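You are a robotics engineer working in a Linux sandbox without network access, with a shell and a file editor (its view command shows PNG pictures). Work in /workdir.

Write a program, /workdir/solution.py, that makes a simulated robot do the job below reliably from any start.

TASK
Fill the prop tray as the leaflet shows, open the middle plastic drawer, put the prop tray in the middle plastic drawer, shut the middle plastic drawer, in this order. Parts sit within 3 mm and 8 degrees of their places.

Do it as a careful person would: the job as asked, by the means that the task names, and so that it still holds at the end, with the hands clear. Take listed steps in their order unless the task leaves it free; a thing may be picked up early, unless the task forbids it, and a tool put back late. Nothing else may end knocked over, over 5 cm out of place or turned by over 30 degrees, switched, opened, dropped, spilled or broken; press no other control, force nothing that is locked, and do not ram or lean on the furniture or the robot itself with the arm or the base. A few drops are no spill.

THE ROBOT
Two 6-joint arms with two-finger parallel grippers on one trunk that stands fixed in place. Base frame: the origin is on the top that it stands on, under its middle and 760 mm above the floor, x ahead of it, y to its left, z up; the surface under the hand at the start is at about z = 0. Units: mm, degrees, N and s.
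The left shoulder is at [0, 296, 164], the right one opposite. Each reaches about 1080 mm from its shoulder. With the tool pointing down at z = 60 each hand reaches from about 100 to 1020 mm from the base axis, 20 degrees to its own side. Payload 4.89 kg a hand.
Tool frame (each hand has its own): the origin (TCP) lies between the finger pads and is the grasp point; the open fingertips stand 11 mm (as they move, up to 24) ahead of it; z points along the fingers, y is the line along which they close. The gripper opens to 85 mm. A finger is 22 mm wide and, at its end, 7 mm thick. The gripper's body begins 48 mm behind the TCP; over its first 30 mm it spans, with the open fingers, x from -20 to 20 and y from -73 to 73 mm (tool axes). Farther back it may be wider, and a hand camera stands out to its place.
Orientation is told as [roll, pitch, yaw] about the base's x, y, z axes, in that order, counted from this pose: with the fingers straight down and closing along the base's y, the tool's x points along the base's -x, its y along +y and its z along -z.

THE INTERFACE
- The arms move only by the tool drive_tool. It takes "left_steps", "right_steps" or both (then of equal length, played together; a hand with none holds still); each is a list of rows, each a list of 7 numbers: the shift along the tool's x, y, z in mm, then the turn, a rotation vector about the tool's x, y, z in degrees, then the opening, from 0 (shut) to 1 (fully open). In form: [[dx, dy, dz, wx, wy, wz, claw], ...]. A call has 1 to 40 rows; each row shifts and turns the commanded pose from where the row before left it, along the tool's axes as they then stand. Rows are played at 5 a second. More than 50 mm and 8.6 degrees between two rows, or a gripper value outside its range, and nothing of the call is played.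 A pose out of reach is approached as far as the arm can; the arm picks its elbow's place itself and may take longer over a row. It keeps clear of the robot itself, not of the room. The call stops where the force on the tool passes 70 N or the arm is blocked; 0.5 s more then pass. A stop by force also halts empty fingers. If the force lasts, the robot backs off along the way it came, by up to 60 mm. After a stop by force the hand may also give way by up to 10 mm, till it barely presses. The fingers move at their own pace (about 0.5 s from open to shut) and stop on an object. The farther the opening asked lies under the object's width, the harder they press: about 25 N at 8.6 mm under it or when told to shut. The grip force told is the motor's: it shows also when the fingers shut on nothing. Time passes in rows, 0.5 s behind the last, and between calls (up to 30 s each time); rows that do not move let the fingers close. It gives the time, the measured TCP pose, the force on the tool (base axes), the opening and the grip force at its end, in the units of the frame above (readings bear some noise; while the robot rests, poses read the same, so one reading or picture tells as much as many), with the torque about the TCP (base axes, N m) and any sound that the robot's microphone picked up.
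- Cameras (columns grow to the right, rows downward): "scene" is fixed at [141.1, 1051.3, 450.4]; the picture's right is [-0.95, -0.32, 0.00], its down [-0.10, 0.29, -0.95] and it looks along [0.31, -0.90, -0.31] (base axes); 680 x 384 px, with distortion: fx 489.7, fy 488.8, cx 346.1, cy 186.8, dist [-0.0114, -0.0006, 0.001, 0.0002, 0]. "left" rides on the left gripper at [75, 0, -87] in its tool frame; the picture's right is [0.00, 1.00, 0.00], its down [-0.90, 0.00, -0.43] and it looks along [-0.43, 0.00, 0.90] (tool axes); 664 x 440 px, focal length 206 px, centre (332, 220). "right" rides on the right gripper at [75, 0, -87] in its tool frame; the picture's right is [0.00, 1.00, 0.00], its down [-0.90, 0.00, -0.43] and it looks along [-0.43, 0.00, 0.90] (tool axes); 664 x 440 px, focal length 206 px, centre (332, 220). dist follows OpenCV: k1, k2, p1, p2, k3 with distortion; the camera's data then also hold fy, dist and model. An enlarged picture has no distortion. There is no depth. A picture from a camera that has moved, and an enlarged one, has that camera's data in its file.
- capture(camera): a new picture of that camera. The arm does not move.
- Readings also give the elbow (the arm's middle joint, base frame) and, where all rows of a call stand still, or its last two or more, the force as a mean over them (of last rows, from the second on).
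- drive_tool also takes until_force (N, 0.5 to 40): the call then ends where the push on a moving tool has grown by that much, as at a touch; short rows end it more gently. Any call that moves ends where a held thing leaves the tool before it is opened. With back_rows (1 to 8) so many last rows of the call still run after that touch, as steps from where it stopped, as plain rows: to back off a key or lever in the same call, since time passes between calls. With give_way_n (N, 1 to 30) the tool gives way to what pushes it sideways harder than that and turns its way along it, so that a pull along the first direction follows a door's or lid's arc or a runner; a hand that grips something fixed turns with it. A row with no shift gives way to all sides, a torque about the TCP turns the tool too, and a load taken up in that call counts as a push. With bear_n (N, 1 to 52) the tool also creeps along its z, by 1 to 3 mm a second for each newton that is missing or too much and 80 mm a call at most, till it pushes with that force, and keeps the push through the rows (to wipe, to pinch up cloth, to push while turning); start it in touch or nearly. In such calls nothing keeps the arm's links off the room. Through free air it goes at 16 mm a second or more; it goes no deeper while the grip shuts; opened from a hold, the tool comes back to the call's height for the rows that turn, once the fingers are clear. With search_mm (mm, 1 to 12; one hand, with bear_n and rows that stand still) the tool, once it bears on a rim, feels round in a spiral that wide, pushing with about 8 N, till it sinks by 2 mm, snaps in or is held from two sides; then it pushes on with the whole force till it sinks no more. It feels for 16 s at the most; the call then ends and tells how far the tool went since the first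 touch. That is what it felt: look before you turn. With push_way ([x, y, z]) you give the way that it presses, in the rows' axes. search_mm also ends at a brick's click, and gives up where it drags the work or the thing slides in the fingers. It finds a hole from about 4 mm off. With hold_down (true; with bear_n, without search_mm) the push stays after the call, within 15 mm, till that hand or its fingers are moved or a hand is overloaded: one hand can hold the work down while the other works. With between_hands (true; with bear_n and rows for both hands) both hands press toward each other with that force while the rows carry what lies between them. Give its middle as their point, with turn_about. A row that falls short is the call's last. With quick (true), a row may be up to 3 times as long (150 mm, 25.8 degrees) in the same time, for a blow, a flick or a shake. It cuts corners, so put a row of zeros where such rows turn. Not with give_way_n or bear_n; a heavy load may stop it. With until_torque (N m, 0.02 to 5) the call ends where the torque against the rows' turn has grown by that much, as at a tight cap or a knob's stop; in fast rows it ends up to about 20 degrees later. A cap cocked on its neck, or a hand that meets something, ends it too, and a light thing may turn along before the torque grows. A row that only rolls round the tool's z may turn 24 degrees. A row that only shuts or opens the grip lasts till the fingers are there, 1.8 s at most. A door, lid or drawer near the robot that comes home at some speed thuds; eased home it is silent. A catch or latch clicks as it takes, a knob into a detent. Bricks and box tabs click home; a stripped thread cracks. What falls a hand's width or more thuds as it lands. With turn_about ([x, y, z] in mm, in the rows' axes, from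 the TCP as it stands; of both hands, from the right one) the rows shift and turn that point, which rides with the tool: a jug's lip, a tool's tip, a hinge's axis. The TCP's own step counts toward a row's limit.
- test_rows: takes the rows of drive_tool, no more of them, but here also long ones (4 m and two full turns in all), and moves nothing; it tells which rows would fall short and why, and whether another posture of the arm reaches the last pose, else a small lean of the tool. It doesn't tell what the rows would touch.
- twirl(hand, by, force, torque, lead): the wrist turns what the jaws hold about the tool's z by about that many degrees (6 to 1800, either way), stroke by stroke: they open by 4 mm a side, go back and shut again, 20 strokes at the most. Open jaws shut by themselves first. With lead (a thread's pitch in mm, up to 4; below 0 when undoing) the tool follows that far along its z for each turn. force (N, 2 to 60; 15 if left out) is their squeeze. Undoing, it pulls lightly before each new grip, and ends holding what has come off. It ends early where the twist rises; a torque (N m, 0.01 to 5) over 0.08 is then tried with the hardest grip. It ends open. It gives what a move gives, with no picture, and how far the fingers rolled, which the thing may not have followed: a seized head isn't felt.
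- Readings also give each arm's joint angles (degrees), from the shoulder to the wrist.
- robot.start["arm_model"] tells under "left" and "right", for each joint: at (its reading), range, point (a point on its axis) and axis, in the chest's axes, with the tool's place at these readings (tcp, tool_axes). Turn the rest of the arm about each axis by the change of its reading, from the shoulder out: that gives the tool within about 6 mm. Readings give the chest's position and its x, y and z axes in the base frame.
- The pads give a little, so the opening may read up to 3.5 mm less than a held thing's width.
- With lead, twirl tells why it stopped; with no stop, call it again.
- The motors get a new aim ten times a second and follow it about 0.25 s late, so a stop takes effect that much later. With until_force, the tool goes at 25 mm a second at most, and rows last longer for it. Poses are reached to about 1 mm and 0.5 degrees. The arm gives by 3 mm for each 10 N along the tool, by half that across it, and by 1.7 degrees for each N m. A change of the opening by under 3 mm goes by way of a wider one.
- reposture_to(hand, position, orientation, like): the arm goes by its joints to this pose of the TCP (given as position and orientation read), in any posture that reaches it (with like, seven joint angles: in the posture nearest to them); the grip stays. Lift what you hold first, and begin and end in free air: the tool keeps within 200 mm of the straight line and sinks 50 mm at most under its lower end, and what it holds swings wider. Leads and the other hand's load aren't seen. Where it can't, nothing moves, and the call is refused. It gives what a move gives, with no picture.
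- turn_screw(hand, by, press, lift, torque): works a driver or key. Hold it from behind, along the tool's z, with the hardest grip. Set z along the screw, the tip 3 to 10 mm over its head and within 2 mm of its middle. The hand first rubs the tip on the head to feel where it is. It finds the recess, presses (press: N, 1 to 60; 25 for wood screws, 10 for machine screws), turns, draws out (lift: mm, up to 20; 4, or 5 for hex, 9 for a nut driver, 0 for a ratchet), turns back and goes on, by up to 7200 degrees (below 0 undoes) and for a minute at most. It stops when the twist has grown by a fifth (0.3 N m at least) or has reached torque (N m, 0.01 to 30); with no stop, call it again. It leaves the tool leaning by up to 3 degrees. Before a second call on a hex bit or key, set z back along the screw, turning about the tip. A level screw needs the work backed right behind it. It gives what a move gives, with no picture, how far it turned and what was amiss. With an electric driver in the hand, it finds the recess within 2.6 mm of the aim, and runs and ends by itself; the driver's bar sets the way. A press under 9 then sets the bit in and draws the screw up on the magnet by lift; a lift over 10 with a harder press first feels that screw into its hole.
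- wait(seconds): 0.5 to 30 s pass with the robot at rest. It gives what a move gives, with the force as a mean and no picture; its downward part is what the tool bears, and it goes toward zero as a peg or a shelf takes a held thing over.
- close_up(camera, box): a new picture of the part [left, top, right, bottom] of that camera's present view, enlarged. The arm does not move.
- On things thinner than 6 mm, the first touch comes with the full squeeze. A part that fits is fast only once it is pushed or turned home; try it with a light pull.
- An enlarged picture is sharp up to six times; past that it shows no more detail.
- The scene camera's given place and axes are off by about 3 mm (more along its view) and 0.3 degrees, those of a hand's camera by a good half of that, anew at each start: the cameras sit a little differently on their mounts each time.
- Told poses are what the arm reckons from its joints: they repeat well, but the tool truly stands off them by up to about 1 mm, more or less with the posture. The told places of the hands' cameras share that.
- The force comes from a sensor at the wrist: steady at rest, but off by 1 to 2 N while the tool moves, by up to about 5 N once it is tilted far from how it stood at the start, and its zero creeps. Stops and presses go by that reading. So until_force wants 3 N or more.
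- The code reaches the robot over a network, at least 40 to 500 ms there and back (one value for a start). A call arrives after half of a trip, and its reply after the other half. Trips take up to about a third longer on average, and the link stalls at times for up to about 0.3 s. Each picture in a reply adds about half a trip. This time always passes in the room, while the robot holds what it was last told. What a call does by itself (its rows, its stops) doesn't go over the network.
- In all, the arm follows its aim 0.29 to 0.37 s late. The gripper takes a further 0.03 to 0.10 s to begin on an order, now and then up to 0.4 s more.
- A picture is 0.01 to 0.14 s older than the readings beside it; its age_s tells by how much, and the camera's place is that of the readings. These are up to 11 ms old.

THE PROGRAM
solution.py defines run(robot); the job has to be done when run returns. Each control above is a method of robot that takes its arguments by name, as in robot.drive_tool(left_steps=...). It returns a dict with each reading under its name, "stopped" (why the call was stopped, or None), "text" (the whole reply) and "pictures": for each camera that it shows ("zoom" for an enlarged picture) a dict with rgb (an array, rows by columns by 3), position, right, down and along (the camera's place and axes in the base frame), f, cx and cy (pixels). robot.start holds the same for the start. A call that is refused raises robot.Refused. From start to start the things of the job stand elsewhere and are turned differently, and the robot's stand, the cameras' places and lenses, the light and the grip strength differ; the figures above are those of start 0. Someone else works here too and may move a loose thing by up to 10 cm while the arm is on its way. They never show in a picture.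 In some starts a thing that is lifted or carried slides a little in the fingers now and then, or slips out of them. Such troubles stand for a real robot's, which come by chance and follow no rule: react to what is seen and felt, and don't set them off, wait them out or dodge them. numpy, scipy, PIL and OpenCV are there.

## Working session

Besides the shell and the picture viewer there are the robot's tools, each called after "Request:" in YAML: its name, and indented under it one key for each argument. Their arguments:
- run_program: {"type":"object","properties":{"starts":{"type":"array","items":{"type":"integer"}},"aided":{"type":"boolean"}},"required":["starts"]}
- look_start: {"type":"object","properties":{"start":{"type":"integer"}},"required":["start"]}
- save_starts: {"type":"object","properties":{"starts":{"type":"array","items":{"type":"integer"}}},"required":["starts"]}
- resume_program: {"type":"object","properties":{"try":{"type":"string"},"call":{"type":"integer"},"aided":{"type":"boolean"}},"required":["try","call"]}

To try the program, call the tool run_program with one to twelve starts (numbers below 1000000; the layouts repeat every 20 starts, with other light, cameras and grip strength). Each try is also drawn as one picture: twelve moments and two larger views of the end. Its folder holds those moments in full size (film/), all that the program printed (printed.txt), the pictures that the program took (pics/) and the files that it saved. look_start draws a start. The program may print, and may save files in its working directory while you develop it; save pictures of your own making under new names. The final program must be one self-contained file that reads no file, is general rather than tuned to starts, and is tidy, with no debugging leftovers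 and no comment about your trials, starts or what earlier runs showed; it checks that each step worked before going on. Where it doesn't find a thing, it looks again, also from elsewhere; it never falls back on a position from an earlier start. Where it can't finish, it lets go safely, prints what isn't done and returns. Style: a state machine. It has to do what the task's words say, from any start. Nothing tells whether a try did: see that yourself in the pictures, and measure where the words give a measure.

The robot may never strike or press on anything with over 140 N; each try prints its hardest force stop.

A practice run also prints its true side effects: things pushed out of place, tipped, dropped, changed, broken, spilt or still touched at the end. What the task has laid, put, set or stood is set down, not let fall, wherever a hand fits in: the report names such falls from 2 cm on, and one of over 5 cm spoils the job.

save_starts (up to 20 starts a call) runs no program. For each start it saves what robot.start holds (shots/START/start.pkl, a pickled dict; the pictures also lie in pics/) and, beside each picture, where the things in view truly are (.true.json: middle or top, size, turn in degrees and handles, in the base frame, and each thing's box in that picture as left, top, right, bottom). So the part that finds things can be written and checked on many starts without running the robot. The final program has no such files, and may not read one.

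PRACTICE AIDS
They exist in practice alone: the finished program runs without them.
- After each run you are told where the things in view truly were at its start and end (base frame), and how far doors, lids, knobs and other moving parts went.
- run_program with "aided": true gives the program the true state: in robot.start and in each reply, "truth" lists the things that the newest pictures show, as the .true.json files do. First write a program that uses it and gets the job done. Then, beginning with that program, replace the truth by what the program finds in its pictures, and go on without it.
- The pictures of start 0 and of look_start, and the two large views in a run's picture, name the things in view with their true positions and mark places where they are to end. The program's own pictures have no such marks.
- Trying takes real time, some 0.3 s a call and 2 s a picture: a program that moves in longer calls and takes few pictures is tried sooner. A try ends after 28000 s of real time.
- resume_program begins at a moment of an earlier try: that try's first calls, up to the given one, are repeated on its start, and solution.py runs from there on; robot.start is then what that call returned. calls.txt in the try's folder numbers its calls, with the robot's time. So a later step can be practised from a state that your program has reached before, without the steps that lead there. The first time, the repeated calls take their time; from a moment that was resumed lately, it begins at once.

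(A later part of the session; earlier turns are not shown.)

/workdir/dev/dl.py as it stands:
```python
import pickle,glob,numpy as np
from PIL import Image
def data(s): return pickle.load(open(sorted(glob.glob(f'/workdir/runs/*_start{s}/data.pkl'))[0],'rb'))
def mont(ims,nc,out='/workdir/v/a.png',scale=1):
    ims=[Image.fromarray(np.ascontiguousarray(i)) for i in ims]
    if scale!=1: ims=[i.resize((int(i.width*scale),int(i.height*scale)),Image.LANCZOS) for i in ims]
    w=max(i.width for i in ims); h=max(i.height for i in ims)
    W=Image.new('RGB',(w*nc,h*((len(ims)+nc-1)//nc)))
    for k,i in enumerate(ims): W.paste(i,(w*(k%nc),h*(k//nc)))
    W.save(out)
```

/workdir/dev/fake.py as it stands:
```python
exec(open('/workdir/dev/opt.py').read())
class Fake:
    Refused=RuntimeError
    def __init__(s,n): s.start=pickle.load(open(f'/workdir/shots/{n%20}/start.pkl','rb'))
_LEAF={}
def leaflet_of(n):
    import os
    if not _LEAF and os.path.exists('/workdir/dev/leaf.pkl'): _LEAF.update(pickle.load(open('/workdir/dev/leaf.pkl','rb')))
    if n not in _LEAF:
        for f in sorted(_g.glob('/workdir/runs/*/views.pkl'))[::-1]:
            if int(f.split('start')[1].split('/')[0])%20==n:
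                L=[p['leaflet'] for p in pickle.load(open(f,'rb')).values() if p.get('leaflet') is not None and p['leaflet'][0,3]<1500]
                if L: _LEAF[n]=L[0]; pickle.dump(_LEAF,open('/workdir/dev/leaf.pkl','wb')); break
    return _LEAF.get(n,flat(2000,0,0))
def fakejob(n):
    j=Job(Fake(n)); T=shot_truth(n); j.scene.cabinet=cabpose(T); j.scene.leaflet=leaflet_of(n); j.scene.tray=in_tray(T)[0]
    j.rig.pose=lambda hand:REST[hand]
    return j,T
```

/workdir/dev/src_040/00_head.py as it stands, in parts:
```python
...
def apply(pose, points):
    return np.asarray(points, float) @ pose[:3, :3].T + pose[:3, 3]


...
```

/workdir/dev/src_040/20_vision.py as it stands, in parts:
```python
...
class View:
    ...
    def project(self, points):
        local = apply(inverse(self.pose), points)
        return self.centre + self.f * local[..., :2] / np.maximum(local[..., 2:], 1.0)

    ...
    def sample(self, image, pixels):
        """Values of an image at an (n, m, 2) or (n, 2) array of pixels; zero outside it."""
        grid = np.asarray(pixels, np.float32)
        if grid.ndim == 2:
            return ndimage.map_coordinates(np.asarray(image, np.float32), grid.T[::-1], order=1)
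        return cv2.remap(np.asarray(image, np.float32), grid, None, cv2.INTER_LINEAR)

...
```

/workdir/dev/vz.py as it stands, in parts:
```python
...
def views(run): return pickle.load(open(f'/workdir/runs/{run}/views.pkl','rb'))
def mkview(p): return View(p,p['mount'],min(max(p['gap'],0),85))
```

```bash
cd /workdir && cat src/25_find.py src/40_rig.py; cat dev/wrap.py dev/e18.py
```

```text
# ---------------------------------------------------------------- finding things

def mesh(xs, ys):
    return box(xs, ys, (0,)).reshape(len(xs), len(ys), 3)


CELL = 5.0
GRID = mesh(np.arange(40, 1100, CELL), np.arange(-900, 900, CELL))  # the table top


def chart(views, paint, z, grid):
    """A map from above: where the point at height z shows the paint in every view that sees it."""
    shown, seen = np.ones(grid.shape[:2], np.float32), np.zeros(grid.shape[:2], bool)
    for view in views:
        pixels = view.project(grid + z * UP)
        visible = view.sample(view.open, pixels) > 0.99
        shown = np.where(visible, np.minimum(shown, view.sample(view.paint(paint), pixels)), shown)
        seen |= visible
    return np.where(seen, shown, np.float32(0.5))


def frame(xs, ys, z, count=5):
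    """Points round a level rectangle."""
    return np.vstack([box(np.linspace(*xs, count), ys, (z,)), box(xs, np.linspace(*ys, count)[1:-1], (z,))])


def scan(views, paint, inside, outside, yaws, grid=GRID, least=0.3):
    """Poses that put the inside points on the paint and the outside points off it, the likeliest first."""
    probes = [(point, 1 / len(inside)) for point in inside] + [(point, -1 / len(outside)) for point in outside]
    rim, cell, (rows, columns) = 90, length(grid[1, 0] - grid[0, 0]), grid.shape[:2]
    charts = {z: np.pad(chart(views, paint, z, grid), rim) for z in {point[2] for point, _ in probes}}
    found = []
    for yaw in yaws:
        score, spin = np.zeros((rows, columns), np.float32), turn(z=yaw)
        for point, weight in probes:
            i, j = np.round(apply(spin, point)[:2] / cell).astype(int) + rim
            score += weight * charts[point[2]][i:i + rows, j:j + columns]
        best = np.unravel_index(score.argmax(), score.shape)
        found.append((score[best], flat(*grid[best][:2], yaw)))
    return [pose for score, pose in sorted(found, key=lambda item: -item[0]) if score > least]


def best_fit(views, hulls, paint, starts, least, **options):
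    """The pose that fits best from any of the starts, or None if its support is under `least`."""
    fits = [fit_outline(views, hulls, paint, start, **options) for start in starts]
    fits = [fit for fit in fits if fit.support >= least and fit.seen > 0.12]
    return max(fits, key=lambda fit: fit.support).pose if fits else None


def find_cabinet(views):
    inside = box((35, 120), (-122, -60, 0, 60, 122), (40, 160, 270))
    outside = np.vstack([box((-5,), np.linspace(-120, 120, 7), (30,)), box((20,), (-150, 150), (30, 160, 270)),
                         box((70, 120), (-155, 155), (30, 270))])
    starts = scan(views, "white", inside, outside, range(-110, 111, 5))[:3]
    return best_fit(views, CABINET_BODY, "white", starts, 0.35, reach=25)


def find_leaflet(views):
    inside = np.vstack([box((z * 153 / 259,), np.linspace(-200, 200, 7), (z,)) for z in (10, 110, 245)])
    outside = np.vstack([box((z * 153 / 259,), (-235, 235), (z,)) for z in (10, 110, 245)]
                        + [box((-20,), np.linspace(-200, 200, 5), (10, 110))])
    starts = scan(views, "white", inside, outside, range(-90, 91, 5))[:3]
    return best_fit(views, LEAFLET_SHEET, "white", starts, 0.3, reach=25, within=3)


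def find_rack(views):
    inside = box(np.linspace(-56, 56, 5), np.linspace(-56, 56, 6), (12,))
    starts = scan(views, "wood", inside, frame((-82, 82), (-78, 78), 12), range(0, 180, 6))[:4]
    return best_fit(views, RACK_BODY, "wood", starts, 0.4, reach=12)


def spine_contrast(views, tray):
    """How plainly the tray's off-centre spine shows where this pose has it."""
    strip = apply(tray, box(np.arange(13, 34), (-75, -65, -55, -45, 45, 55, 65, 75), (22,))).reshape(21, 8, 3)
    total = 0.0
    for view in views:
        pixels = view.project(strip)
        if view.sample(view.open, pixels).min() > 0.99:
            total += np.median(view.sample(view.shades["blueness"], pixels), axis=1).std()
    return total


def fit_tray(views, start, hidden=(), slack=ON_TABLE):
    """Fit the tray's rim; the foot of its wall is lost in shadow."""
    return fit_outline(views, TRAY_BODY, "coolness", start, slack, 12, hidden, above=TRAY_RIM - 1)


def find_tray(views, known=None):
    """The tray on the table.  Its outline is the same after a half turn: the spine or the known pose decides."""
    starts = scan(views, "thing", frame((-98, 98), (-80, 80), 15, 7), frame((-122, 122), (-104, 104), 15),
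                  range(0, 180, 6))[:3]
    tray = best_fit(views, TRAY_BODY, "slate", starts, 0.5, reach=15)
    if tray is None:
        return None
    both = (tray, tray @ turn(z=180))
    if known is None:
        whole = [view for view in views if view.sample(view.open, view.project(apply(tray, TRAY_BODY[0]))).min() > 0.99]
        return max(both, key=lambda pose: spine_contrast(whole or views, pose))
    return max(both, key=lambda pose: pose[:3, 0] @ known[:3, 0])


def top_face(kind):
    return (kind.points[kind.points[:, 2] > 0],)


def fit_part(views, kind, start, slack=ON_TABLE, reach=8.0, hidden=()):
    """Fit a divider's bright top face, or a toy's outline; its shadowed foot counts only if little else shows."""
    if kind in STRIPS:
        return fit_outline(views, top_face(kind), "blueness", start, slack, reach, hidden, 0.6)
    if kind is POD:
        fits = [fit_outline(views, kind.hulls, paint, start, (*slack[:5], 0), reach, hidden, 1.2)
                for paint in ("lid", "blueness")]
        return max(fits, key=lambda fit: fit.support)
    fit = fit_outline(views, kind.hulls, kind.paint, start, slack, reach, hidden, 1.2, 4 - kind.size[2] / 2)
    return fit if fit.seen > 0.1 else fit_outline(views, kind.hulls, kind.paint, start, slack, reach, hidden, 2)


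def overlap(view, kind, pose, patch, hidden):
    """How well a pose explains a patch of paint, from 0 to 1; the blurred edge does not count."""
    cover = view.cover(kind.hulls, pose) & view.open & ~hidden
    core, halo = ndimage.binary_erosion(cover, iterations=2), ndimage.binary_dilation(cover)
    return (core & patch).sum() / max(core.sum(), 1) * (halo & patch).sum() / patch.sum()


def find_toys(views, kind, screens):
    """The poses of the toys of a kind that lie on the table; `screens` are hulls that hide or mimic them."""
    found, height = [], kind.size[2] / 2
    for view in views:
        hidden = view.cover(screens, grow=1)
        paint = ndimage.binary_fill_holes(ndimage.binary_closing(view.paint(kind.paint))) & view.open & ~hidden
        _, labels, stats, _ = cv2.connectedComponentsWithStats(paint.astype(np.uint8))
        for label in np.flatnonzero(stats[1:, cv2.CC_STAT_AREA] >= 20) + 1:
            patch = labels == label
            spots = view.lift(np.argwhere(patch)[:, ::-1], height + kind.points[:, 2].mean())[:, :2]
            middle, area = spots.mean(axis=0), cv2.contourArea(cv2.convexHull(spots.astype(np.float32)))
            if not 0.25 < area / (kind.size[0] * kind.size[1]) < 2.5 or length(middle) > 1100:
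                continue
            axis = np.linalg.eigh(np.cov(spots.T))[1][:, 1]
            for extra in {360: (0, 180), 180: (0, 60, 120), 1: (0,)}[kind.period]:
                start = flat(*middle, np.degrees(np.arctan2(axis[1], axis[0])) + extra, height)
                fit = fit_part([view], kind, start, reach=14, hidden=screens)
                merit = fit.support * overlap(view, kind, fit.pose, patch, hidden)
                if merit > 0.5:
                    steepness = (view.pose[2, 3] - height) / apart(view.pose, fit.pose)
                    found.append((merit * steepness * min(fit.seen, 0.5), fit.pose))
    poses = []
    for _, pose in sorted(found, key=lambda item: -item[0]):
        if all(apart(pose, other) > 35 for other in poses):
            poses.append(pose)
    return poses


def fit_divider(views, kind, start, slack=(3, 3, 0, 0, 0, 2), reach=4.0, hidden=()):
    """Fit a divider that stands on edge, beginning at the brightest line near the start."""
    lines = apply(start, box(np.linspace(-0.4, 0.4, 15) * kind.size[0], np.arange(-24, 25) * reach / 12, (10,)))
    profile = sum(np.median(view.sample(view.shades["blueness"], view.project(lines.reshape(15, -1, 3))), axis=0) for view in views)
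    ridge = -ndimage.gaussian_filter1d(profile, 15 / reach, order=2)[12:-12]
    return fit_part(views, kind, start @ shift(y=(ridge.argmax() - 12) * reach / 12), slack, reach, hidden)


def find_dividers(view, rack):
    """The kinds and poses of the dividers that stand in the rack."""
    found = []
    for y in (-45, 0, 45):
        for kind in (LONG, SHORT):
            fit = fit_divider([view], kind, rack @ shift(0, y, 22), reach=6)
            if fit.support > 0.8 and fit.seen > 0.7:
                found.append((kind, fit.pose))
                break
    return found


def find_stray(views, kind, spot, screens):
    """A part near a spot, on whatever it has come to rest and however it lies.  Returns its form and pose, or None."""
    grid, found = mesh(*(np.arange(at - 170, at + 170, 1.5) for at in spot[:2])), []
    for view in views:
        view.open &= ~view.cover(screens, grow=1)
    for form, floor in itertools.product({kind, TOPPLED.get(kind, kind)}, (0, TRAY_FLOOR, RACK_TOP, TRAY_RIM, 32)):
        face = top_face(form)[0] if form in STRIPS else form.points
        middle, (x, y, _) = floor + form.size[2] / 2, np.array(form.size) / 2
        z = middle + face[:, 2].mean()
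        inside = box(np.linspace(3 - x, x - 3, 12), {-y // 2 + 1, 0, y // 2}, (z,))
        outside = frame((-x - 4, x + 4), (-y - 4, y + 4), z, 6)
        poses = scan(views, form.paint, inside, outside, range(0, min(form.period, 180), 2), grid, 0.1)
        starts = poses[:2]
        for pose in poses:
            if all(abs(wrap(askew(pose, start), 180)) > 25 for start in starts):
                starts.append(pose)
        for pose, extra in itertools.product(starts, range(0, form.period, 180)):
            level = fit_part(views, form, pose @ flat(0, 0, extra, middle), reach=min(2 * y, 10))
            free = fit_part(views, form, level.pose, (30, 30, 10, 15 * (form in STRIPS), 10, 30), min(2 * y, 8))
            found += [(fit.support * min(1, fit.seen + 0.5) + bonus, form, fit.pose)
                      for fit, bonus in ((level, 0.06), (free, 0))]
    merit, form, pose = max(found, key=lambda item: item[0], default=(0, None, None))
    print("   stray", [(round(m, 2), f.size[2], *np.round(p[:3, 3], 1)) for m, f, p in sorted(found, key=lambda item: -item[0])[:1]])
    return (form, shift(z=max(0, form.size[2] / 2 - pose[2, 3])) @ pose) if merit > 0.6 else None


# ---------------------------------------------------------------- driving the robot

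class Rig:
    """The robot, with its latest readings."""

    def __init__(self, robot):
        self.robot, self.reading = robot, robot.start
        self.arms = {hand: Arm(robot.start["arm_model"][hand], robot.start["chest position"]) for hand in HANDS}
        self.mount = dict.fromkeys(HANDS, Fit(MOUNT, 0.4, 0.0))
        self.aim = {hand: self.pose(hand) for hand in HANDS}  # the commanded pose, as far as it can be reckoned
        self.doubt = dict.fromkeys(HANDS, 1.0)                # the variance of its position
        self.opening = dict.fromkeys(HANDS, FULL_GAP)

    def pose(self, hand):
        pose = shift(*self.reading[hand + "_position"])
        pose[:3, :3] = Rotation.from_euler("xyz", self.reading[hand + "_orientation"], degrees=True).as_matrix()
        return pose @ DOWN

    def gap(self, hand):
        return float(np.clip(self.reading[hand + "_finger_gap"], 0, FULL_GAP))

    def holds(self, hand):
        return self.gap(hand) > self.opening[hand] + 1.5

    def follow(self, hand, poses, **options):
        """Play a path.  Returns why it was stopped, or None."""
        rows, at = [], self.aim[hand]
        for pose in poses:  # the robot rounds each row, so the next one makes up for that
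            step = inverse(at) @ pose
            way, twist = np.round(step[:3, 3], 1), np.round(rotation_of(step), 2)
            rows.append([*way.tolist(), *twist.tolist(), self.opening[hand] / FULL_GAP])
            at = at @ shift(*way) @ turn(*twist)
        for first in range(0, len(rows), 40):
            self.reading = self.robot.drive_tool(**{hand + "_steps": rows[first:first + 40]}, **options)
            if self.reading["stopped"]:
                break
        self._reckon(hand, self.pose(hand) if "bear_n" in options else poses[-1])
        return self.reading["stopped"]

    def _reckon(self, hand, goal):
        """The joints stick and slip round the commanded pose: making up for all of that would only double it."""
        pose = self.pose(hand)
        print("     off", np.round([*(pose - goal)[:3, 3], *rotation_of(pose @ inverse(goal))], 1))
        if self.reading["stopped"] or apart(pose, goal) > 6:
            self.aim[hand], self.doubt[hand] = pose, 0.05
            return
        doubt = self.doubt[hand] + 0.005 + (0.002 * apart(self.aim[hand], goal)) ** 2
        share = doubt / (doubt + 0.12)
        self.aim[hand], self.doubt[hand] = blend(goal, pose, 0.15), doubt * (1 - share)
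        self.aim[hand][:3, 3] = blend(goal, pose, share)[:3, 3]

    def move(self, hand, goal, step=15.0, **options):
        return self.follow(hand, straight(self.aim[hand], goal, step, min(step, 7.0)), **options)

    def glide(self, hand, poses, step=10.0, **options):
        """Play a path slowly, easing to a halt at its corners and wherever a call has to end."""
        path = [self.aim[hand]] + poses
        legs = [np.hstack([(b - a)[:3, 3], 4 * rotation_of(b @ inverse(a))]) / step for a, b in zip(path, poses)]
        marks = np.cumsum([0] + [length(leg) for leg in legs])
        corners = (mark for mark, a, b in zip(marks[1:], legs, legs[1:]) if unit(a) @ unit(b) < 0.8)
        halts = [0, *(mark for mark in corners if 0.5 < mark < marks[-1] - 0.5), marks[-1]]
        for begin, end in zip(halts, halts[1:]):
            cuts = np.linspace(begin, end, int((end - begin) / 36) + 2)
            for a, b in zip(cuts, cuts[1:]):
                places = np.interp(a + (b - a) * shares(b - a, 3), marks, np.arange(len(path)) * (1 - 1e-9))
                if self.follow(hand, [blend(path[int(at)], path[int(at) + 1], at % 1) for at in places], **options):
                    return self.reading["stopped"]
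        return None

    def rest(self, hand, rows=2, **options):
        self.follow(hand, [self.aim[hand]] * rows, **options)

    def grip(self, hand, gap):
        self.opening[hand] = float(np.clip(gap, 0, FULL_GAP))
        self.rest(hand)

    def reposture(self, hand, goal, flipped):
        """Go to a pose by the joints, with the wrist flipped or not."""
        orientation = Rotation.from_matrix((goal @ DOWN)[:3, :3]).as_euler("xyz", degrees=True)
        self.reading = self.robot.reposture_to(hand=hand, position=goal[:3, 3].tolist(), orientation=orientation.tolist(),
                                               like=[0, 0, 0, 90, *((-20, -40) if flipped else (90, 50)), 0])
        self.aim[hand], self.arms[hand].flipped = self.pose(hand), self.reading[hand + "_joint angles"][5] < 0

    def look(self, hand, points=None):
        """A view from a hand's camera, enlarged to the given points if there are any."""
        if self.opening[hand] == FULL_GAP and self.mount[hand].support < 0.7:
            self._calibrate(hand)
        if points is not None:
            local = apply(inverse(self.pose(hand) @ MOUNT), points)
            pixels = np.clip(LENS_CENTRE + LENS_F * local[:, :2] / np.maximum(local[:, 2:], 1), 0, 2 * LENS_CENTRE)
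            share = max(((np.ptp(pixels, axis=0) / 2 + 6) / LENS_CENTRE).max(), 1 / 5)
            if share < 0.9:
                half = LENS_CENTRE * share
                middle = np.clip((pixels.min(axis=0) + pixels.max(axis=0)) / 2, half, 2 * LENS_CENTRE - half)
                part = [int(round(v)) for v in (*(middle - half), *(middle + half))]
                return self._view(hand, self.robot.close_up(camera=hand, box=part)["pictures"]["zoom"])
        return self._view(hand, self.robot.capture(camera=hand)["pictures"][hand])

    def _calibrate(self, hand):
        """Learn where the camera sits, unless the open fingers were made out better before another background."""
        fit = fit_mount(self.robot.close_up(camera=hand, box=FINGER_BOX)["pictures"]["zoom"])
        print("   mount", hand, np.round([*(fit.pose - MOUNT)[:3, 3], fit.support], 2))
        best = max(fit, self.mount[hand], key=lambda fit: fit.support)
        self.mount[hand] = Fit(best.pose, best.support + 0.02, best.seen)

    def _view(self, hand, picture):
        return View(picture, self.mount[hand].pose, self.gap(hand))




# ================= development wrapper
import sys as _sys, pickle as _pickle, traceback as _tb, time as _time
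class _Spy:
    def __init__(s, robot):
        s._r = robot; s.start = robot.start; s.Refused = robot.Refused; s.n = 0; s.pics = {}; s.last = robot.start; s.truth = {}
    def __getattr__(s, name):
        f = getattr(s._r, name)
        def call(**kw):
            r = f(**kw); s.n += 1
            who = '/'.join(x.name for x in _tb.extract_stack()[:-1] if x.name not in ('_run_module_as_main','_run_code','rest','look','run','_run','<module>','follow','move','call'))[-60:]
            if 'left_position' in r: s.last = r
            if name == 'drive_tool':
                for h in HANDS:
                    if h + '_steps' in kw:
                        print(f"#{s.n} {r['time_s']} {who} {h[0]} n{len(kw[h+'_steps'])}", {k: v for k, v in kw.items() if 'steps' not in k} or '', r[h+'_position'], r[h+'_orientation'], 'F', r[h+'_contact_force'], 'T', r[h+'_wrist_torque'], 'gap', r[h+'_finger_gap'], r[h+'_grasp_force'], r['stopped'] or '', *[f'{k}:{v}' for k, v in r.items() if 'sound' in k or 'heard' in k], file=_log)
            for k, p in r.get('pictures', {}).items():
                s.pics[s.n] = dict(p, who=who, hand=kw.get('camera'), gap=s.last.get(kw.get('camera', '') + '_finger_gap'), truth=r.get('truth'), mount=getattr(s.job.rig.mount.get(kw.get('camera')),'pose',None), tray=s.job.scene.tray, cabinet=s.job.scene.cabinet, leaflet=s.job.scene.leaflet, rack=s.job.scene.rack, stock={k.name:list(v) for k,v in s.job.scene.stock.items()}, spares=list(s.job.scene.spares), filled=[LEAFLET.index(q) for q in s.job.scene.filled], place=s.job.place and LEAFLET.index(s.job.place), tool=s.job.grasp and s.job.grasp.tool)
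                new = [t for t in r.get('truth') or [] if str(t) not in s.truth and 'inside' not in t['name']]
                for t in new: s.truth[str(t)] = 1
                print(f"#{s.n} pic {who}", *[(t['name'], t['centre'], t.get('yaw', t.get('now')), t.get('tilt')) for t in new], file=_log)
            return r
        return call
class _Tee:
    def write(s, t):
        _log.write(t)
        s.buf = getattr(s, 'buf', '') + t
        if s.buf.endswith('\n'):
            if not s.buf.startswith('  '): _out.write(s.buf[:200].rstrip() + '\n')
            s.buf = ''
    def flush(s): pass
def run(robot):
    global _log, _out
    _log = open('log.txt', 'w'); _out = _sys.stdout; _sys.stdout = _Tee()
    np.set_printoptions(precision=2, suppress=True, linewidth=200)
    spy = _Spy(robot); spy.job = Job(spy); t0 = _time.process_time()
    try:
        globals().get('experiment', Job.run)(spy.job)
    except Exception:
        _tb.print_exc(file=_log); _out.write("CRASH " + repr(_sys.exc_info()[1])[:150])
    print('  cpu', _time.process_time() - t0)
    _sys.stdout = _out; _log.close(); _pickle.dump(spy.pics, open('views.pkl', 'wb'))
DROPS = globals().get('DROPS') or ("eggplant", "pepper", "carrot", "wooden bar", "coffee pod", "lemon")
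def with_drops(job, names, lo=0.0, hi=1.0):
    """own fault injection: open the fingers a little on the way to the tray"""
    rng = np.random.default_rng(int(abs(job.rig.robot.start["pictures"]["left"]["rgb"].astype(int).sum())))
    todo, follow, rig = list(names), job.rig.follow, job.rig
    def spoiled(hand, poses, **options):
        if _tb.extract_stack()[-2].name == 'put_in_place' and job.grasp.kind.name in todo:
            todo.remove(job.grasp.kind.name)
            k = int(np.clip(rng.uniform(lo, hi) * min(len(poses), 15), 0, len(poses) - 2))
            rows, at = [], rig.aim[hand]
            for i, pose in enumerate(poses[:k + 2]):
                step = inverse(at) @ pose; at = pose
                rows.append([*step[:3, 3].tolist(), *rotation_of(step).tolist(), 0 if i < k else (job.grasp.width + 3) / 85])
            rig.robot.drive_tool(**{hand + '_steps': rows})
            rig.reading = dict(rig.robot.drive_tool(**{hand + '_steps': [[0] * 7] * 2}), stopped='TEST DROP %s at row %d of %d' % (job.grasp.kind.name, k, len(poses)))
            rig._reckon(hand, poses[-1])
            return rig.reading['stopped']
        return follow(hand, poses, **options)
    rig.follow = spoiled
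def experiment(job):
    with_drops(job, DROPS); job.run()
```

```bash
cd /workdir && cat dev/vz.py | head -60; ls runs | tr '\n' ' '; cat dev/leaf.py | head -40
```

```text
import glob as _g
for _f in sorted(_g.glob('/workdir/src/*.py')): exec(compile(open(_f).read(),_f,'exec'))
exec(open('/workdir/dev/dl.py').read())
np.set_printoptions(precision=2,suppress=True,linewidth=220)
def draw(view,items,img=None):
    img=(view.rgb*255).astype(np.uint8).copy() if img is None else img
    for hulls,pose in items:
        pts,_=outline(view,hulls,pose,1.0)
        for u,v in np.round(view.project(pts)).astype(int):
            if 0<=u<img.shape[1] and 0<=v<img.shape[0]: img[v,u]=(0,255,255)
    return img
def tpose(t,z=None): return flat(*t['centre'][:2],t['yaw'],t['centre'][2] if z is None else z)
def six(T): return np.r_[T[:3,3],rotation_of(T)]
STARTS=sorted({int(f.split('start')[1].split('/')[0]) for f in _g.glob('/workdir/runs/*_start*/data.pkl')})
def drawfit(view,hulls,paint,pose,reach=4,img=None,tol=1.2):
    img=(view.rgb*255).astype(np.uint8).copy() if img is None else img
    pts,n=outline(view,hulls,pose,1.5); px=view.project(pts); k=view.sample(view.open,px)>.99
    if not k.any(): return img
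    o,ok=find_edges(view,paint,px[k],n[k],reach)
    for (u,v),a,b in zip(px[k],o,ok): cv2.circle(img,(int(round(u)),int(round(v))),1,(255,0,255) if not b else (0,255,0) if abs(a)<tol else (255,0,0) if a>0 else (0,128,255),-1)
    return img
def mounts(D): return {h:fit_mount(D[h+'_fing1']).pose for h in HANDS}
KINDS={'carrot':CARROT,'eggplant':EGGPLANT,'lemon':LEMON,'pod':POD,'pepper':PEPPER,'bar':BAR}
def cabpose(T):
    d=[t for t in T if t['name']=='middle plastic drawer'][0]; i=[t for t in T if t['name']=='middle plastic drawer inside']
    v=np.array(d['centre'][:2])-d['handles'][0][:2]
    return flat(*d['handles'][0][:2],np.degrees(np.arctan2(v[1],v[0])))
def shot_truth(s):
    import json
    out=[]
    for f in _g.glob(f'/workdir/shots/{s%20}/pics/*.true.json'):
        j=json.load(open(f)); j=j['things'] if isinstance(j,dict) else j
        for t in j:
            t.pop('box',None)
            if t not in out: out.append(t)
    return out
def views(run): return pickle.load(open(f'/workdir/runs/{run}/views.pkl','rb'))
def mkview(p): return View(p,p['mount'],min(max(p['gap'],0),85))
002_start8 003_start8 004_start8 005_start11 005_start12 005_start17 005_start2 005_start4 005_start9 006_start8 007_start4 007_start8 007_start9 008_start0 008_start1 008_start10 008_start13 008_start3 008_start5 008_start6 008_start7 009_start10 010_start10 011_start10 012_start3 012_start5 012_start6 012_start7 013_start7 014_start7 015_start20 015_start21 015_start22 015_start24 015_start28 015_start29 016_start4 017_start20 017_start21 017_start22 017_start24 017_start28 017_start29 018_start23 018_start25 018_start26 018_start27 018_start30 018_start31 018_start32 018_start33 019_start25 020_start25 021_start31 021_start33 021_start34 021_start35 021_start36 021_start37 021_start38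 021_start39 022_start32 022_start34 022_start35 022_start37 022_start38 022_start39 023_start34 024_start32 025_start32 026_start32 027_start32 028_start32 029_start32 030_start32 031_start32 032_start32 033_start32 034_start12 035_start32 036_start40 036_start41 036_start42 036_start43 036_start44 036_start45 036_start46 037_start43 038_start43 039_start47 039_start48 039_start49 039_start50 039_start51 039_start52 039_start53 040_start54 040_start55 040_start56 040_start57 040_start58 040_start59 041_start1000 041_start1003 042_start61 042_start62 042_start67 042_start70 043_start43 044_start43 exec(open('src/00_head.py').read()); exec(open('dev/dl.py').read())
np.set_printoptions(precision=1,suppress=True,linewidth=220)
def rectify(rgb,quad,K=6):
    # quad: image corners for tray (-x,+y),(+x,+y),(+x,-y),(-x,-y)
    dst=np.float32([[10,10],[222,10],[222,186],[10,186]])*K-0.5
    quad=np.float32(quad)
    for it in range(4):
        Hm=cv2.getPerspectiveTransform(quad,dst); w=cv2.warpPerspective(rgb,Hm,(232*K,196*K),flags=cv2.INTER_CUBIC)
        g=cv2.GaussianBlur(w.astype(np.float32).mean(2),(0,0),2); lines=[]
        for i in range(4):
            a,b=dst[i],dst[(i+1)%4]; t=unit(b-a); n=np.array([t[1],-t[0]]); pts=[]
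            for f in np.linspace(.1,.9,40):
                s=np.arange(-5*K,5*K,.25); P=a+(b-a)*f+s[:,None]*n
                pr=ndimage.map_coordinates(g,P[:,::-1].T,order=1); pts.append(P[np.argmax(ndimage.gaussian_filter1d(pr,6,order=1))])
            l=cv2.fitLine(np.float32(pts),cv2.DIST_HUBER,0,.01,.01).ravel(); lines.append(np.cross([l[2],l[3],1],[l[2]+l[0]*100,l[3]+l[1]*100,1]))
        c=np.array([np.cross(lines[i-1],lines[i]) for i in range(4)]); c=c[:,:2]/c[:,2:]
        quad=cv2.perspectiveTransform(c[None],np.linalg.inv(Hm))[0].astype(np.float32)
    return w
def measure(w,K=6,prof=False):
    hsv=cv2.cvtColor(cv2.GaussianBlur(w.astype(np.float32)/255,(0,0),1.5),cv2.COLOR_RGB2HSV)
    C=hsv[...,1]*hsv[...,2]
    X,Y=np.meshgrid((np.arange(232*K)+.5)/K-116,98-(np.arange(196*K)+.5)/K); out=[]
    for n,(x0,x1,y) in dict(pepper=(-103,21,58),egg=(-103,21,0),carrot=(-103,21,-58),pod=(25,103,58),bar=(25,103,0),lemon=(25,103,-58)).items():
        m=(hsv[...,1]>(.42 if n!='egg' else 0.05))&(X>x0)&(X<x1)&(abs(Y-y)<27)
        if n=='egg': m&=(abs(hsv[...,0]-270)<60)
        m=ndimage.binary_closing(ndimage.binary_opening(m,iterations=4),iterations=12); l,k=ndimage.label(m); m=l==1+np.argmax(np.bincount(l[l>0])[1:])
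        out.append(f'{n} x {X[m].min():.1f}..{X[m].max():.1f} c {(X[m].min()+X[m].max())/2:.1f} y {(Y[m].min()+Y[m].max())/2:.1f}')
    print(' | '.join(out))
if __name__=='__main__':
    p=pickle.load(open('runs/002_start8/leaf_above.pkl','rb'))
    w=rectify(p['rgb'],[(207,120),(408,53),(477,239),(281,327)]); measure(w)
    w2=rectify(data(12)[0]['left_leaf']['rgb'],np.array([(151,161),(25,148),(48,53),(158,78)])/.75); measure(w2)
    mont([w],1,scale=.75)
```

```bash
cd /workdir && cat > dev/t60.py <<'EOF'
exec(open('dev/vz.py').read())
import os
runs={}
for r in sorted(os.listdir('runs')):
    if r[:3] in('036','039','040'): runs[int(r.split('start')[1])%20]=r
tiles=[]
for l in sorted(runs):
    V=views(runs[l]); ks=sorted(V)
    leaf=[V[k]['leaflet'] for k in ks if V[k]['leaflet'] is not None][0]
    best=None
    u=np.linspace(0,1,250)[::-1]; y=np.linspace(212,-212,350)
    P=np.array([[(153*a,b,259*a) for b in y] for a in u])
    for k in ks[:30]:
        p=V[k]
        if p['mount'] is None: continue
        v=mkview(p); px=v.project(apply(leaf,P))
        vis=(v.sample(v.open,px)>.99).mean()
        area=cv2.contourArea(np.float32([px[0,0],px[0,-1],px[-1,-1],px[-1,0]]))
        s=area*vis**8 if vis>.8 else 0
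        if best is None or s>best[0]: best=(s,v,px)
    s,v,px=best
    t=cv2.remap((v.rgb*255).astype(np.uint8),px[...,0].astype(np.float32),px[...,1].astype(np.float32),cv2.INTER_CUBIC)
    cv2.putText(t,str(l),(320,20),0,.6,(255,0,0),2)
    tiles.append(t)
from PIL import Image
Image.fromarray(np.vstack([np.hstack(tiles[i:i+5]) for i in range(0,20,5)])).save('v/a.png')
EOF
python3 dev/t60.py
```

```text
(no output)
```

View /workdir/v/a.png

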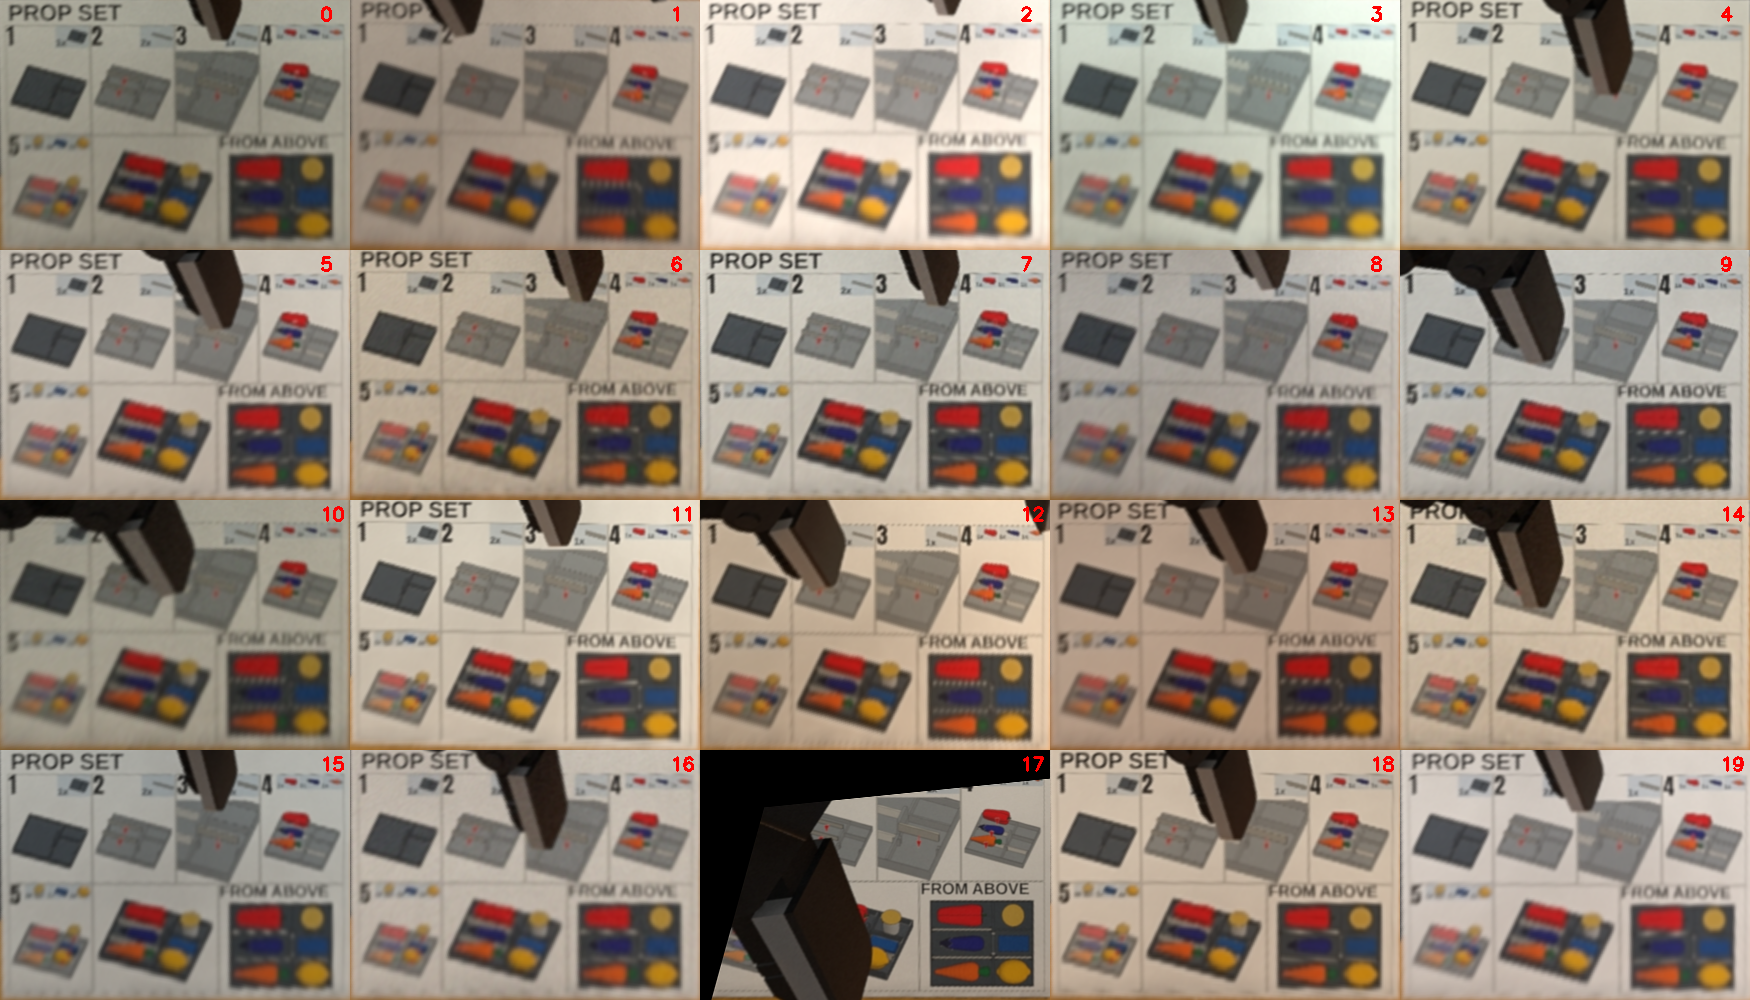

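```bash
cd /workdir; grep -h -i -E "slip|leaves|left the|no longer" runs/*/log.txt | grep '^#' | cut -c1-60 | head -3; grep -i -E "^#.*(slip|leaves|left the|no longer)" runs/*/log.txt | sed -E 's/F \[.*gap/gap/' | cut -c6-220 | head -30; cat dev/ed.py; cat st.sh lg.sh; cat dev/replay.py
```

```text
#40 70.7 _run_module_as_main/_run_code/pick r n4  [458.2, 31
#66 112.2 put_in_place r n15  [303.5, 81.7, 105.7] [-0.2, 0.
#66 118.2 put_in_place r n11  [328.1, -22.3, 104.9] [-0.2, 0
007_start9/log.txt:#40 70.7 _run_module_as_main/_run_code/pick r n4  [458.2, 31.0, 110.1] [-0.1, 0.2, 88.2] gap 0.0 20.0 stopped in row 4 (right hand): the held thing left the tool; the commanded pose is now the mea
008_start0/log.txt:#66 112.2 put_in_place r n15  [303.5, 81.7, 105.7] [-0.2, 0.3, 148.8] gap 0.0 20.1 stopped in row 13 (right hand): the held thing left the tool; the commanded pose is now the measured one
008_start13/log.txt:#66 118.2 put_in_place r n11  [328.1, -22.3, 104.9] [-0.2, 0.1, 100.4] gap 0.0 32.0 stopped in row 10 (right hand): the held thing left the tool; the commanded pose is now the measured one
012_start6/log.txt:#137 246.8 recover r n3  [250.8, -290.0, 59.5] [-0.2, -0.1, 98.1] gap 2.8 0.0 stopped in row 3 (right hand): the held thing left the tool; the commanded pose is now the measured one
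015_start22/log.txt:#233 416.4 set_aside/travel r n4  [385.4, 209.6, 109.3] [0.3, 0.0, 104.2] gap 0.0 33.1 stopped in row 1 (right hand): the held thing left the tool; the commanded pose is now the measured one
018_start23/log.txt:#24 47.5 pick r n4  [521.6, 1.0, 70.5] [0.0, 0.2, 88.2] gap 0.0 35.4 stopped in row 3 (right hand): the held thing left the tool; the commanded pose is now the measured one
018_start23/log.txt:#75 134.8 put_in_place r n14  [394.4, -13.8, 138.4] [-0.1, -0.4, 42.5] gap 0.0 32.5 stopped in row 10 (right hand): the held thing left the tool; the commanded pose is now the measured one
018_start25/log.txt:#49 95.1 put_in_place r n9  [344.4, 38.0, 147.4] [-0.2, 0.0, 60.1] gap 0.0 20.9 stopped in row 8 (right hand): the held thing left the tool; the commanded pose is now the measured one
018_start33/log.txt:#177 306.0 withdraw/park/travel l n29  [378.6, 430.7, 397.1] [-0.2, -0.1, -0.2] gap 0.0 20.8 stopped in row 29 (left hand): the held thing left the tool; the commanded pose is now the measured on
036_start40/log.txt:#173 354.1 put_in_place r n17  [456.6, -89.7, 136.7] [0.0, 0.4, 132.4] gap 0.0 28.7 stopped in row 11 (right hand): the held thing left the tool; the commanded pose is now the measured one
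036_start44/log.txt:#172 287.2 put_in_place r n20  [605.6, -2.8, 126.0] [-0.1, 0.3, 147.9] gap 0.0 23.2 stopped in row 7 (right hand): the held thing left the tool; the commanded pose is now the measured one
036_start44/log.txt:#274 491.2 stow/carry_tray/glide r n24  [266.1, -26.2, 136.5] [0.0, 0.2, 138.8] gap 0.0 24.2 stopped in row 20 (right hand): the held thing left the tool; the commanded pose is now the measured o
039_start51/log.txt:#115 200.0 adjust r n2  [275.9, 4.2, 52.2] [0.1, 0.1, -90.8] gap 25.9 0.1 stopped in row 2 (right hand): the held thing left the tool; the commanded pose is now the measured one
import glob
def sub(old,new):
    hits=[f for f in sorted(glob.glob('/workdir/src/*.py')) if old in open(f).read()]
    assert len(hits)==1 and open(hits[0]).read().count(old)==1,(hits,old)
    s=open(hits[0]).read(); open(hits[0],'w').write(s.replace(old,new))
def span(a,b,new):
    hits=[f for f in sorted(glob.glob('/workdir/src/*.py')) if a in open(f).read()]
    assert len(hits)==1 and open(hits[0]).read().count(a)==1,(hits,a)
    s=open(hits[0]).read(); i=s.index(a); j=s.index(b,i+1) if b else len(s); open(hits[0],'w').write(s[:i]+new+s[j:])
#!/bin/sh
# st.sh RUN : one-line story
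/workdir/lg.sh $1 110 | grep -E 'state|^[A-Z]|depth|tamped|stray|grasp|   slide|adjust [a-z]* *\[|unload' | grep -v '^#' | sed 's/np.float64//g; s/[()]//g; s/  */ /g; s/ state //; s/ divider//; s/\. / /g' | tr '\n' ';'
echo
#!/bin/sh
sed -e 's/; the commanded pose.*//; s/the force on the tool changed by as much as was asked/FORCE/; s/ T \[[^]]*\]//; s/stopped in row/ROW/; s/ ([a-z]* hand)//; s/{.until_force.: \([0-9.]*\)}/uf\1/; s/, / /g; s/put_in_place/put/; s/[_a-z]*main._run_code.//' /workdir/runs/$1/log.txt | cut -c1-${2:-210}
exec(open('/workdir/dev/fake.py').read())
import re
def job_at(run,n):
    """an offline Job as it stood at call n of a run"""
    s=int(run.split('start')[1]); j=Job(Fake(s)); V=views(run)
    ks=[k for k in V if k<=n]; p=V[ks[-1]]
    c=j.scene; c.cabinet,c.leaflet,c.tray=p['cabinet'],p['leaflet'],p['tray']; j.place=LEAFLET[p['place'] or 0]
    c.views=[mkview(V[k]) for k in ks if V[k]['who'].split('/')[-1]=='survey' and V[k]['f']<210][-4:]; c.rack=find_rack(c.views); c.filled={LEAFLET[i]:np.eye(4) for i in p.get('filled') or []}
    R=dict(j.rig.reading)
    for l in open(f'/workdir/runs/{run}/log.txt'):
        m=re.match(r'#(\d+) \S+ \S+ ([lr]) n\d+ (\{.*?\})? *(\[.*?\]) (\[.*?\]).*gap (\S+)',l)
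        if m and int(m[1])<=n:
            h={'l':'left','r':'right'}[m[2]]; R[h+'_position']=eval(m[4]); R[h+'_orientation']=eval(m[5]); R[h+'_finger_gap']=float(m[6]); j.hand=h
    j.rig.reading=R; j.rig.aim={h:j.rig.pose(h) for h in HANDS}
    return j,V
def why(room,pose):
    po=room.arm.posture(pose)
    if po is None: return 'out of reach'
    (arm,travel),hand=po,moved(pose,room.hand); body=np.vstack([hand,arm+(0,0,0,5)])
    return dict(travel=round(travel),other=round(spacing(body,room.other_arm)-20),self=round(min(spacing(hand,arm[6:]),spacing(arm[:6],arm[14:]))),low=round((arm[:6,2]-arm[:6,3]).min()-CLUTTER_TOP),solids=[round(s.spacing(body)) for s in room.solids])
```

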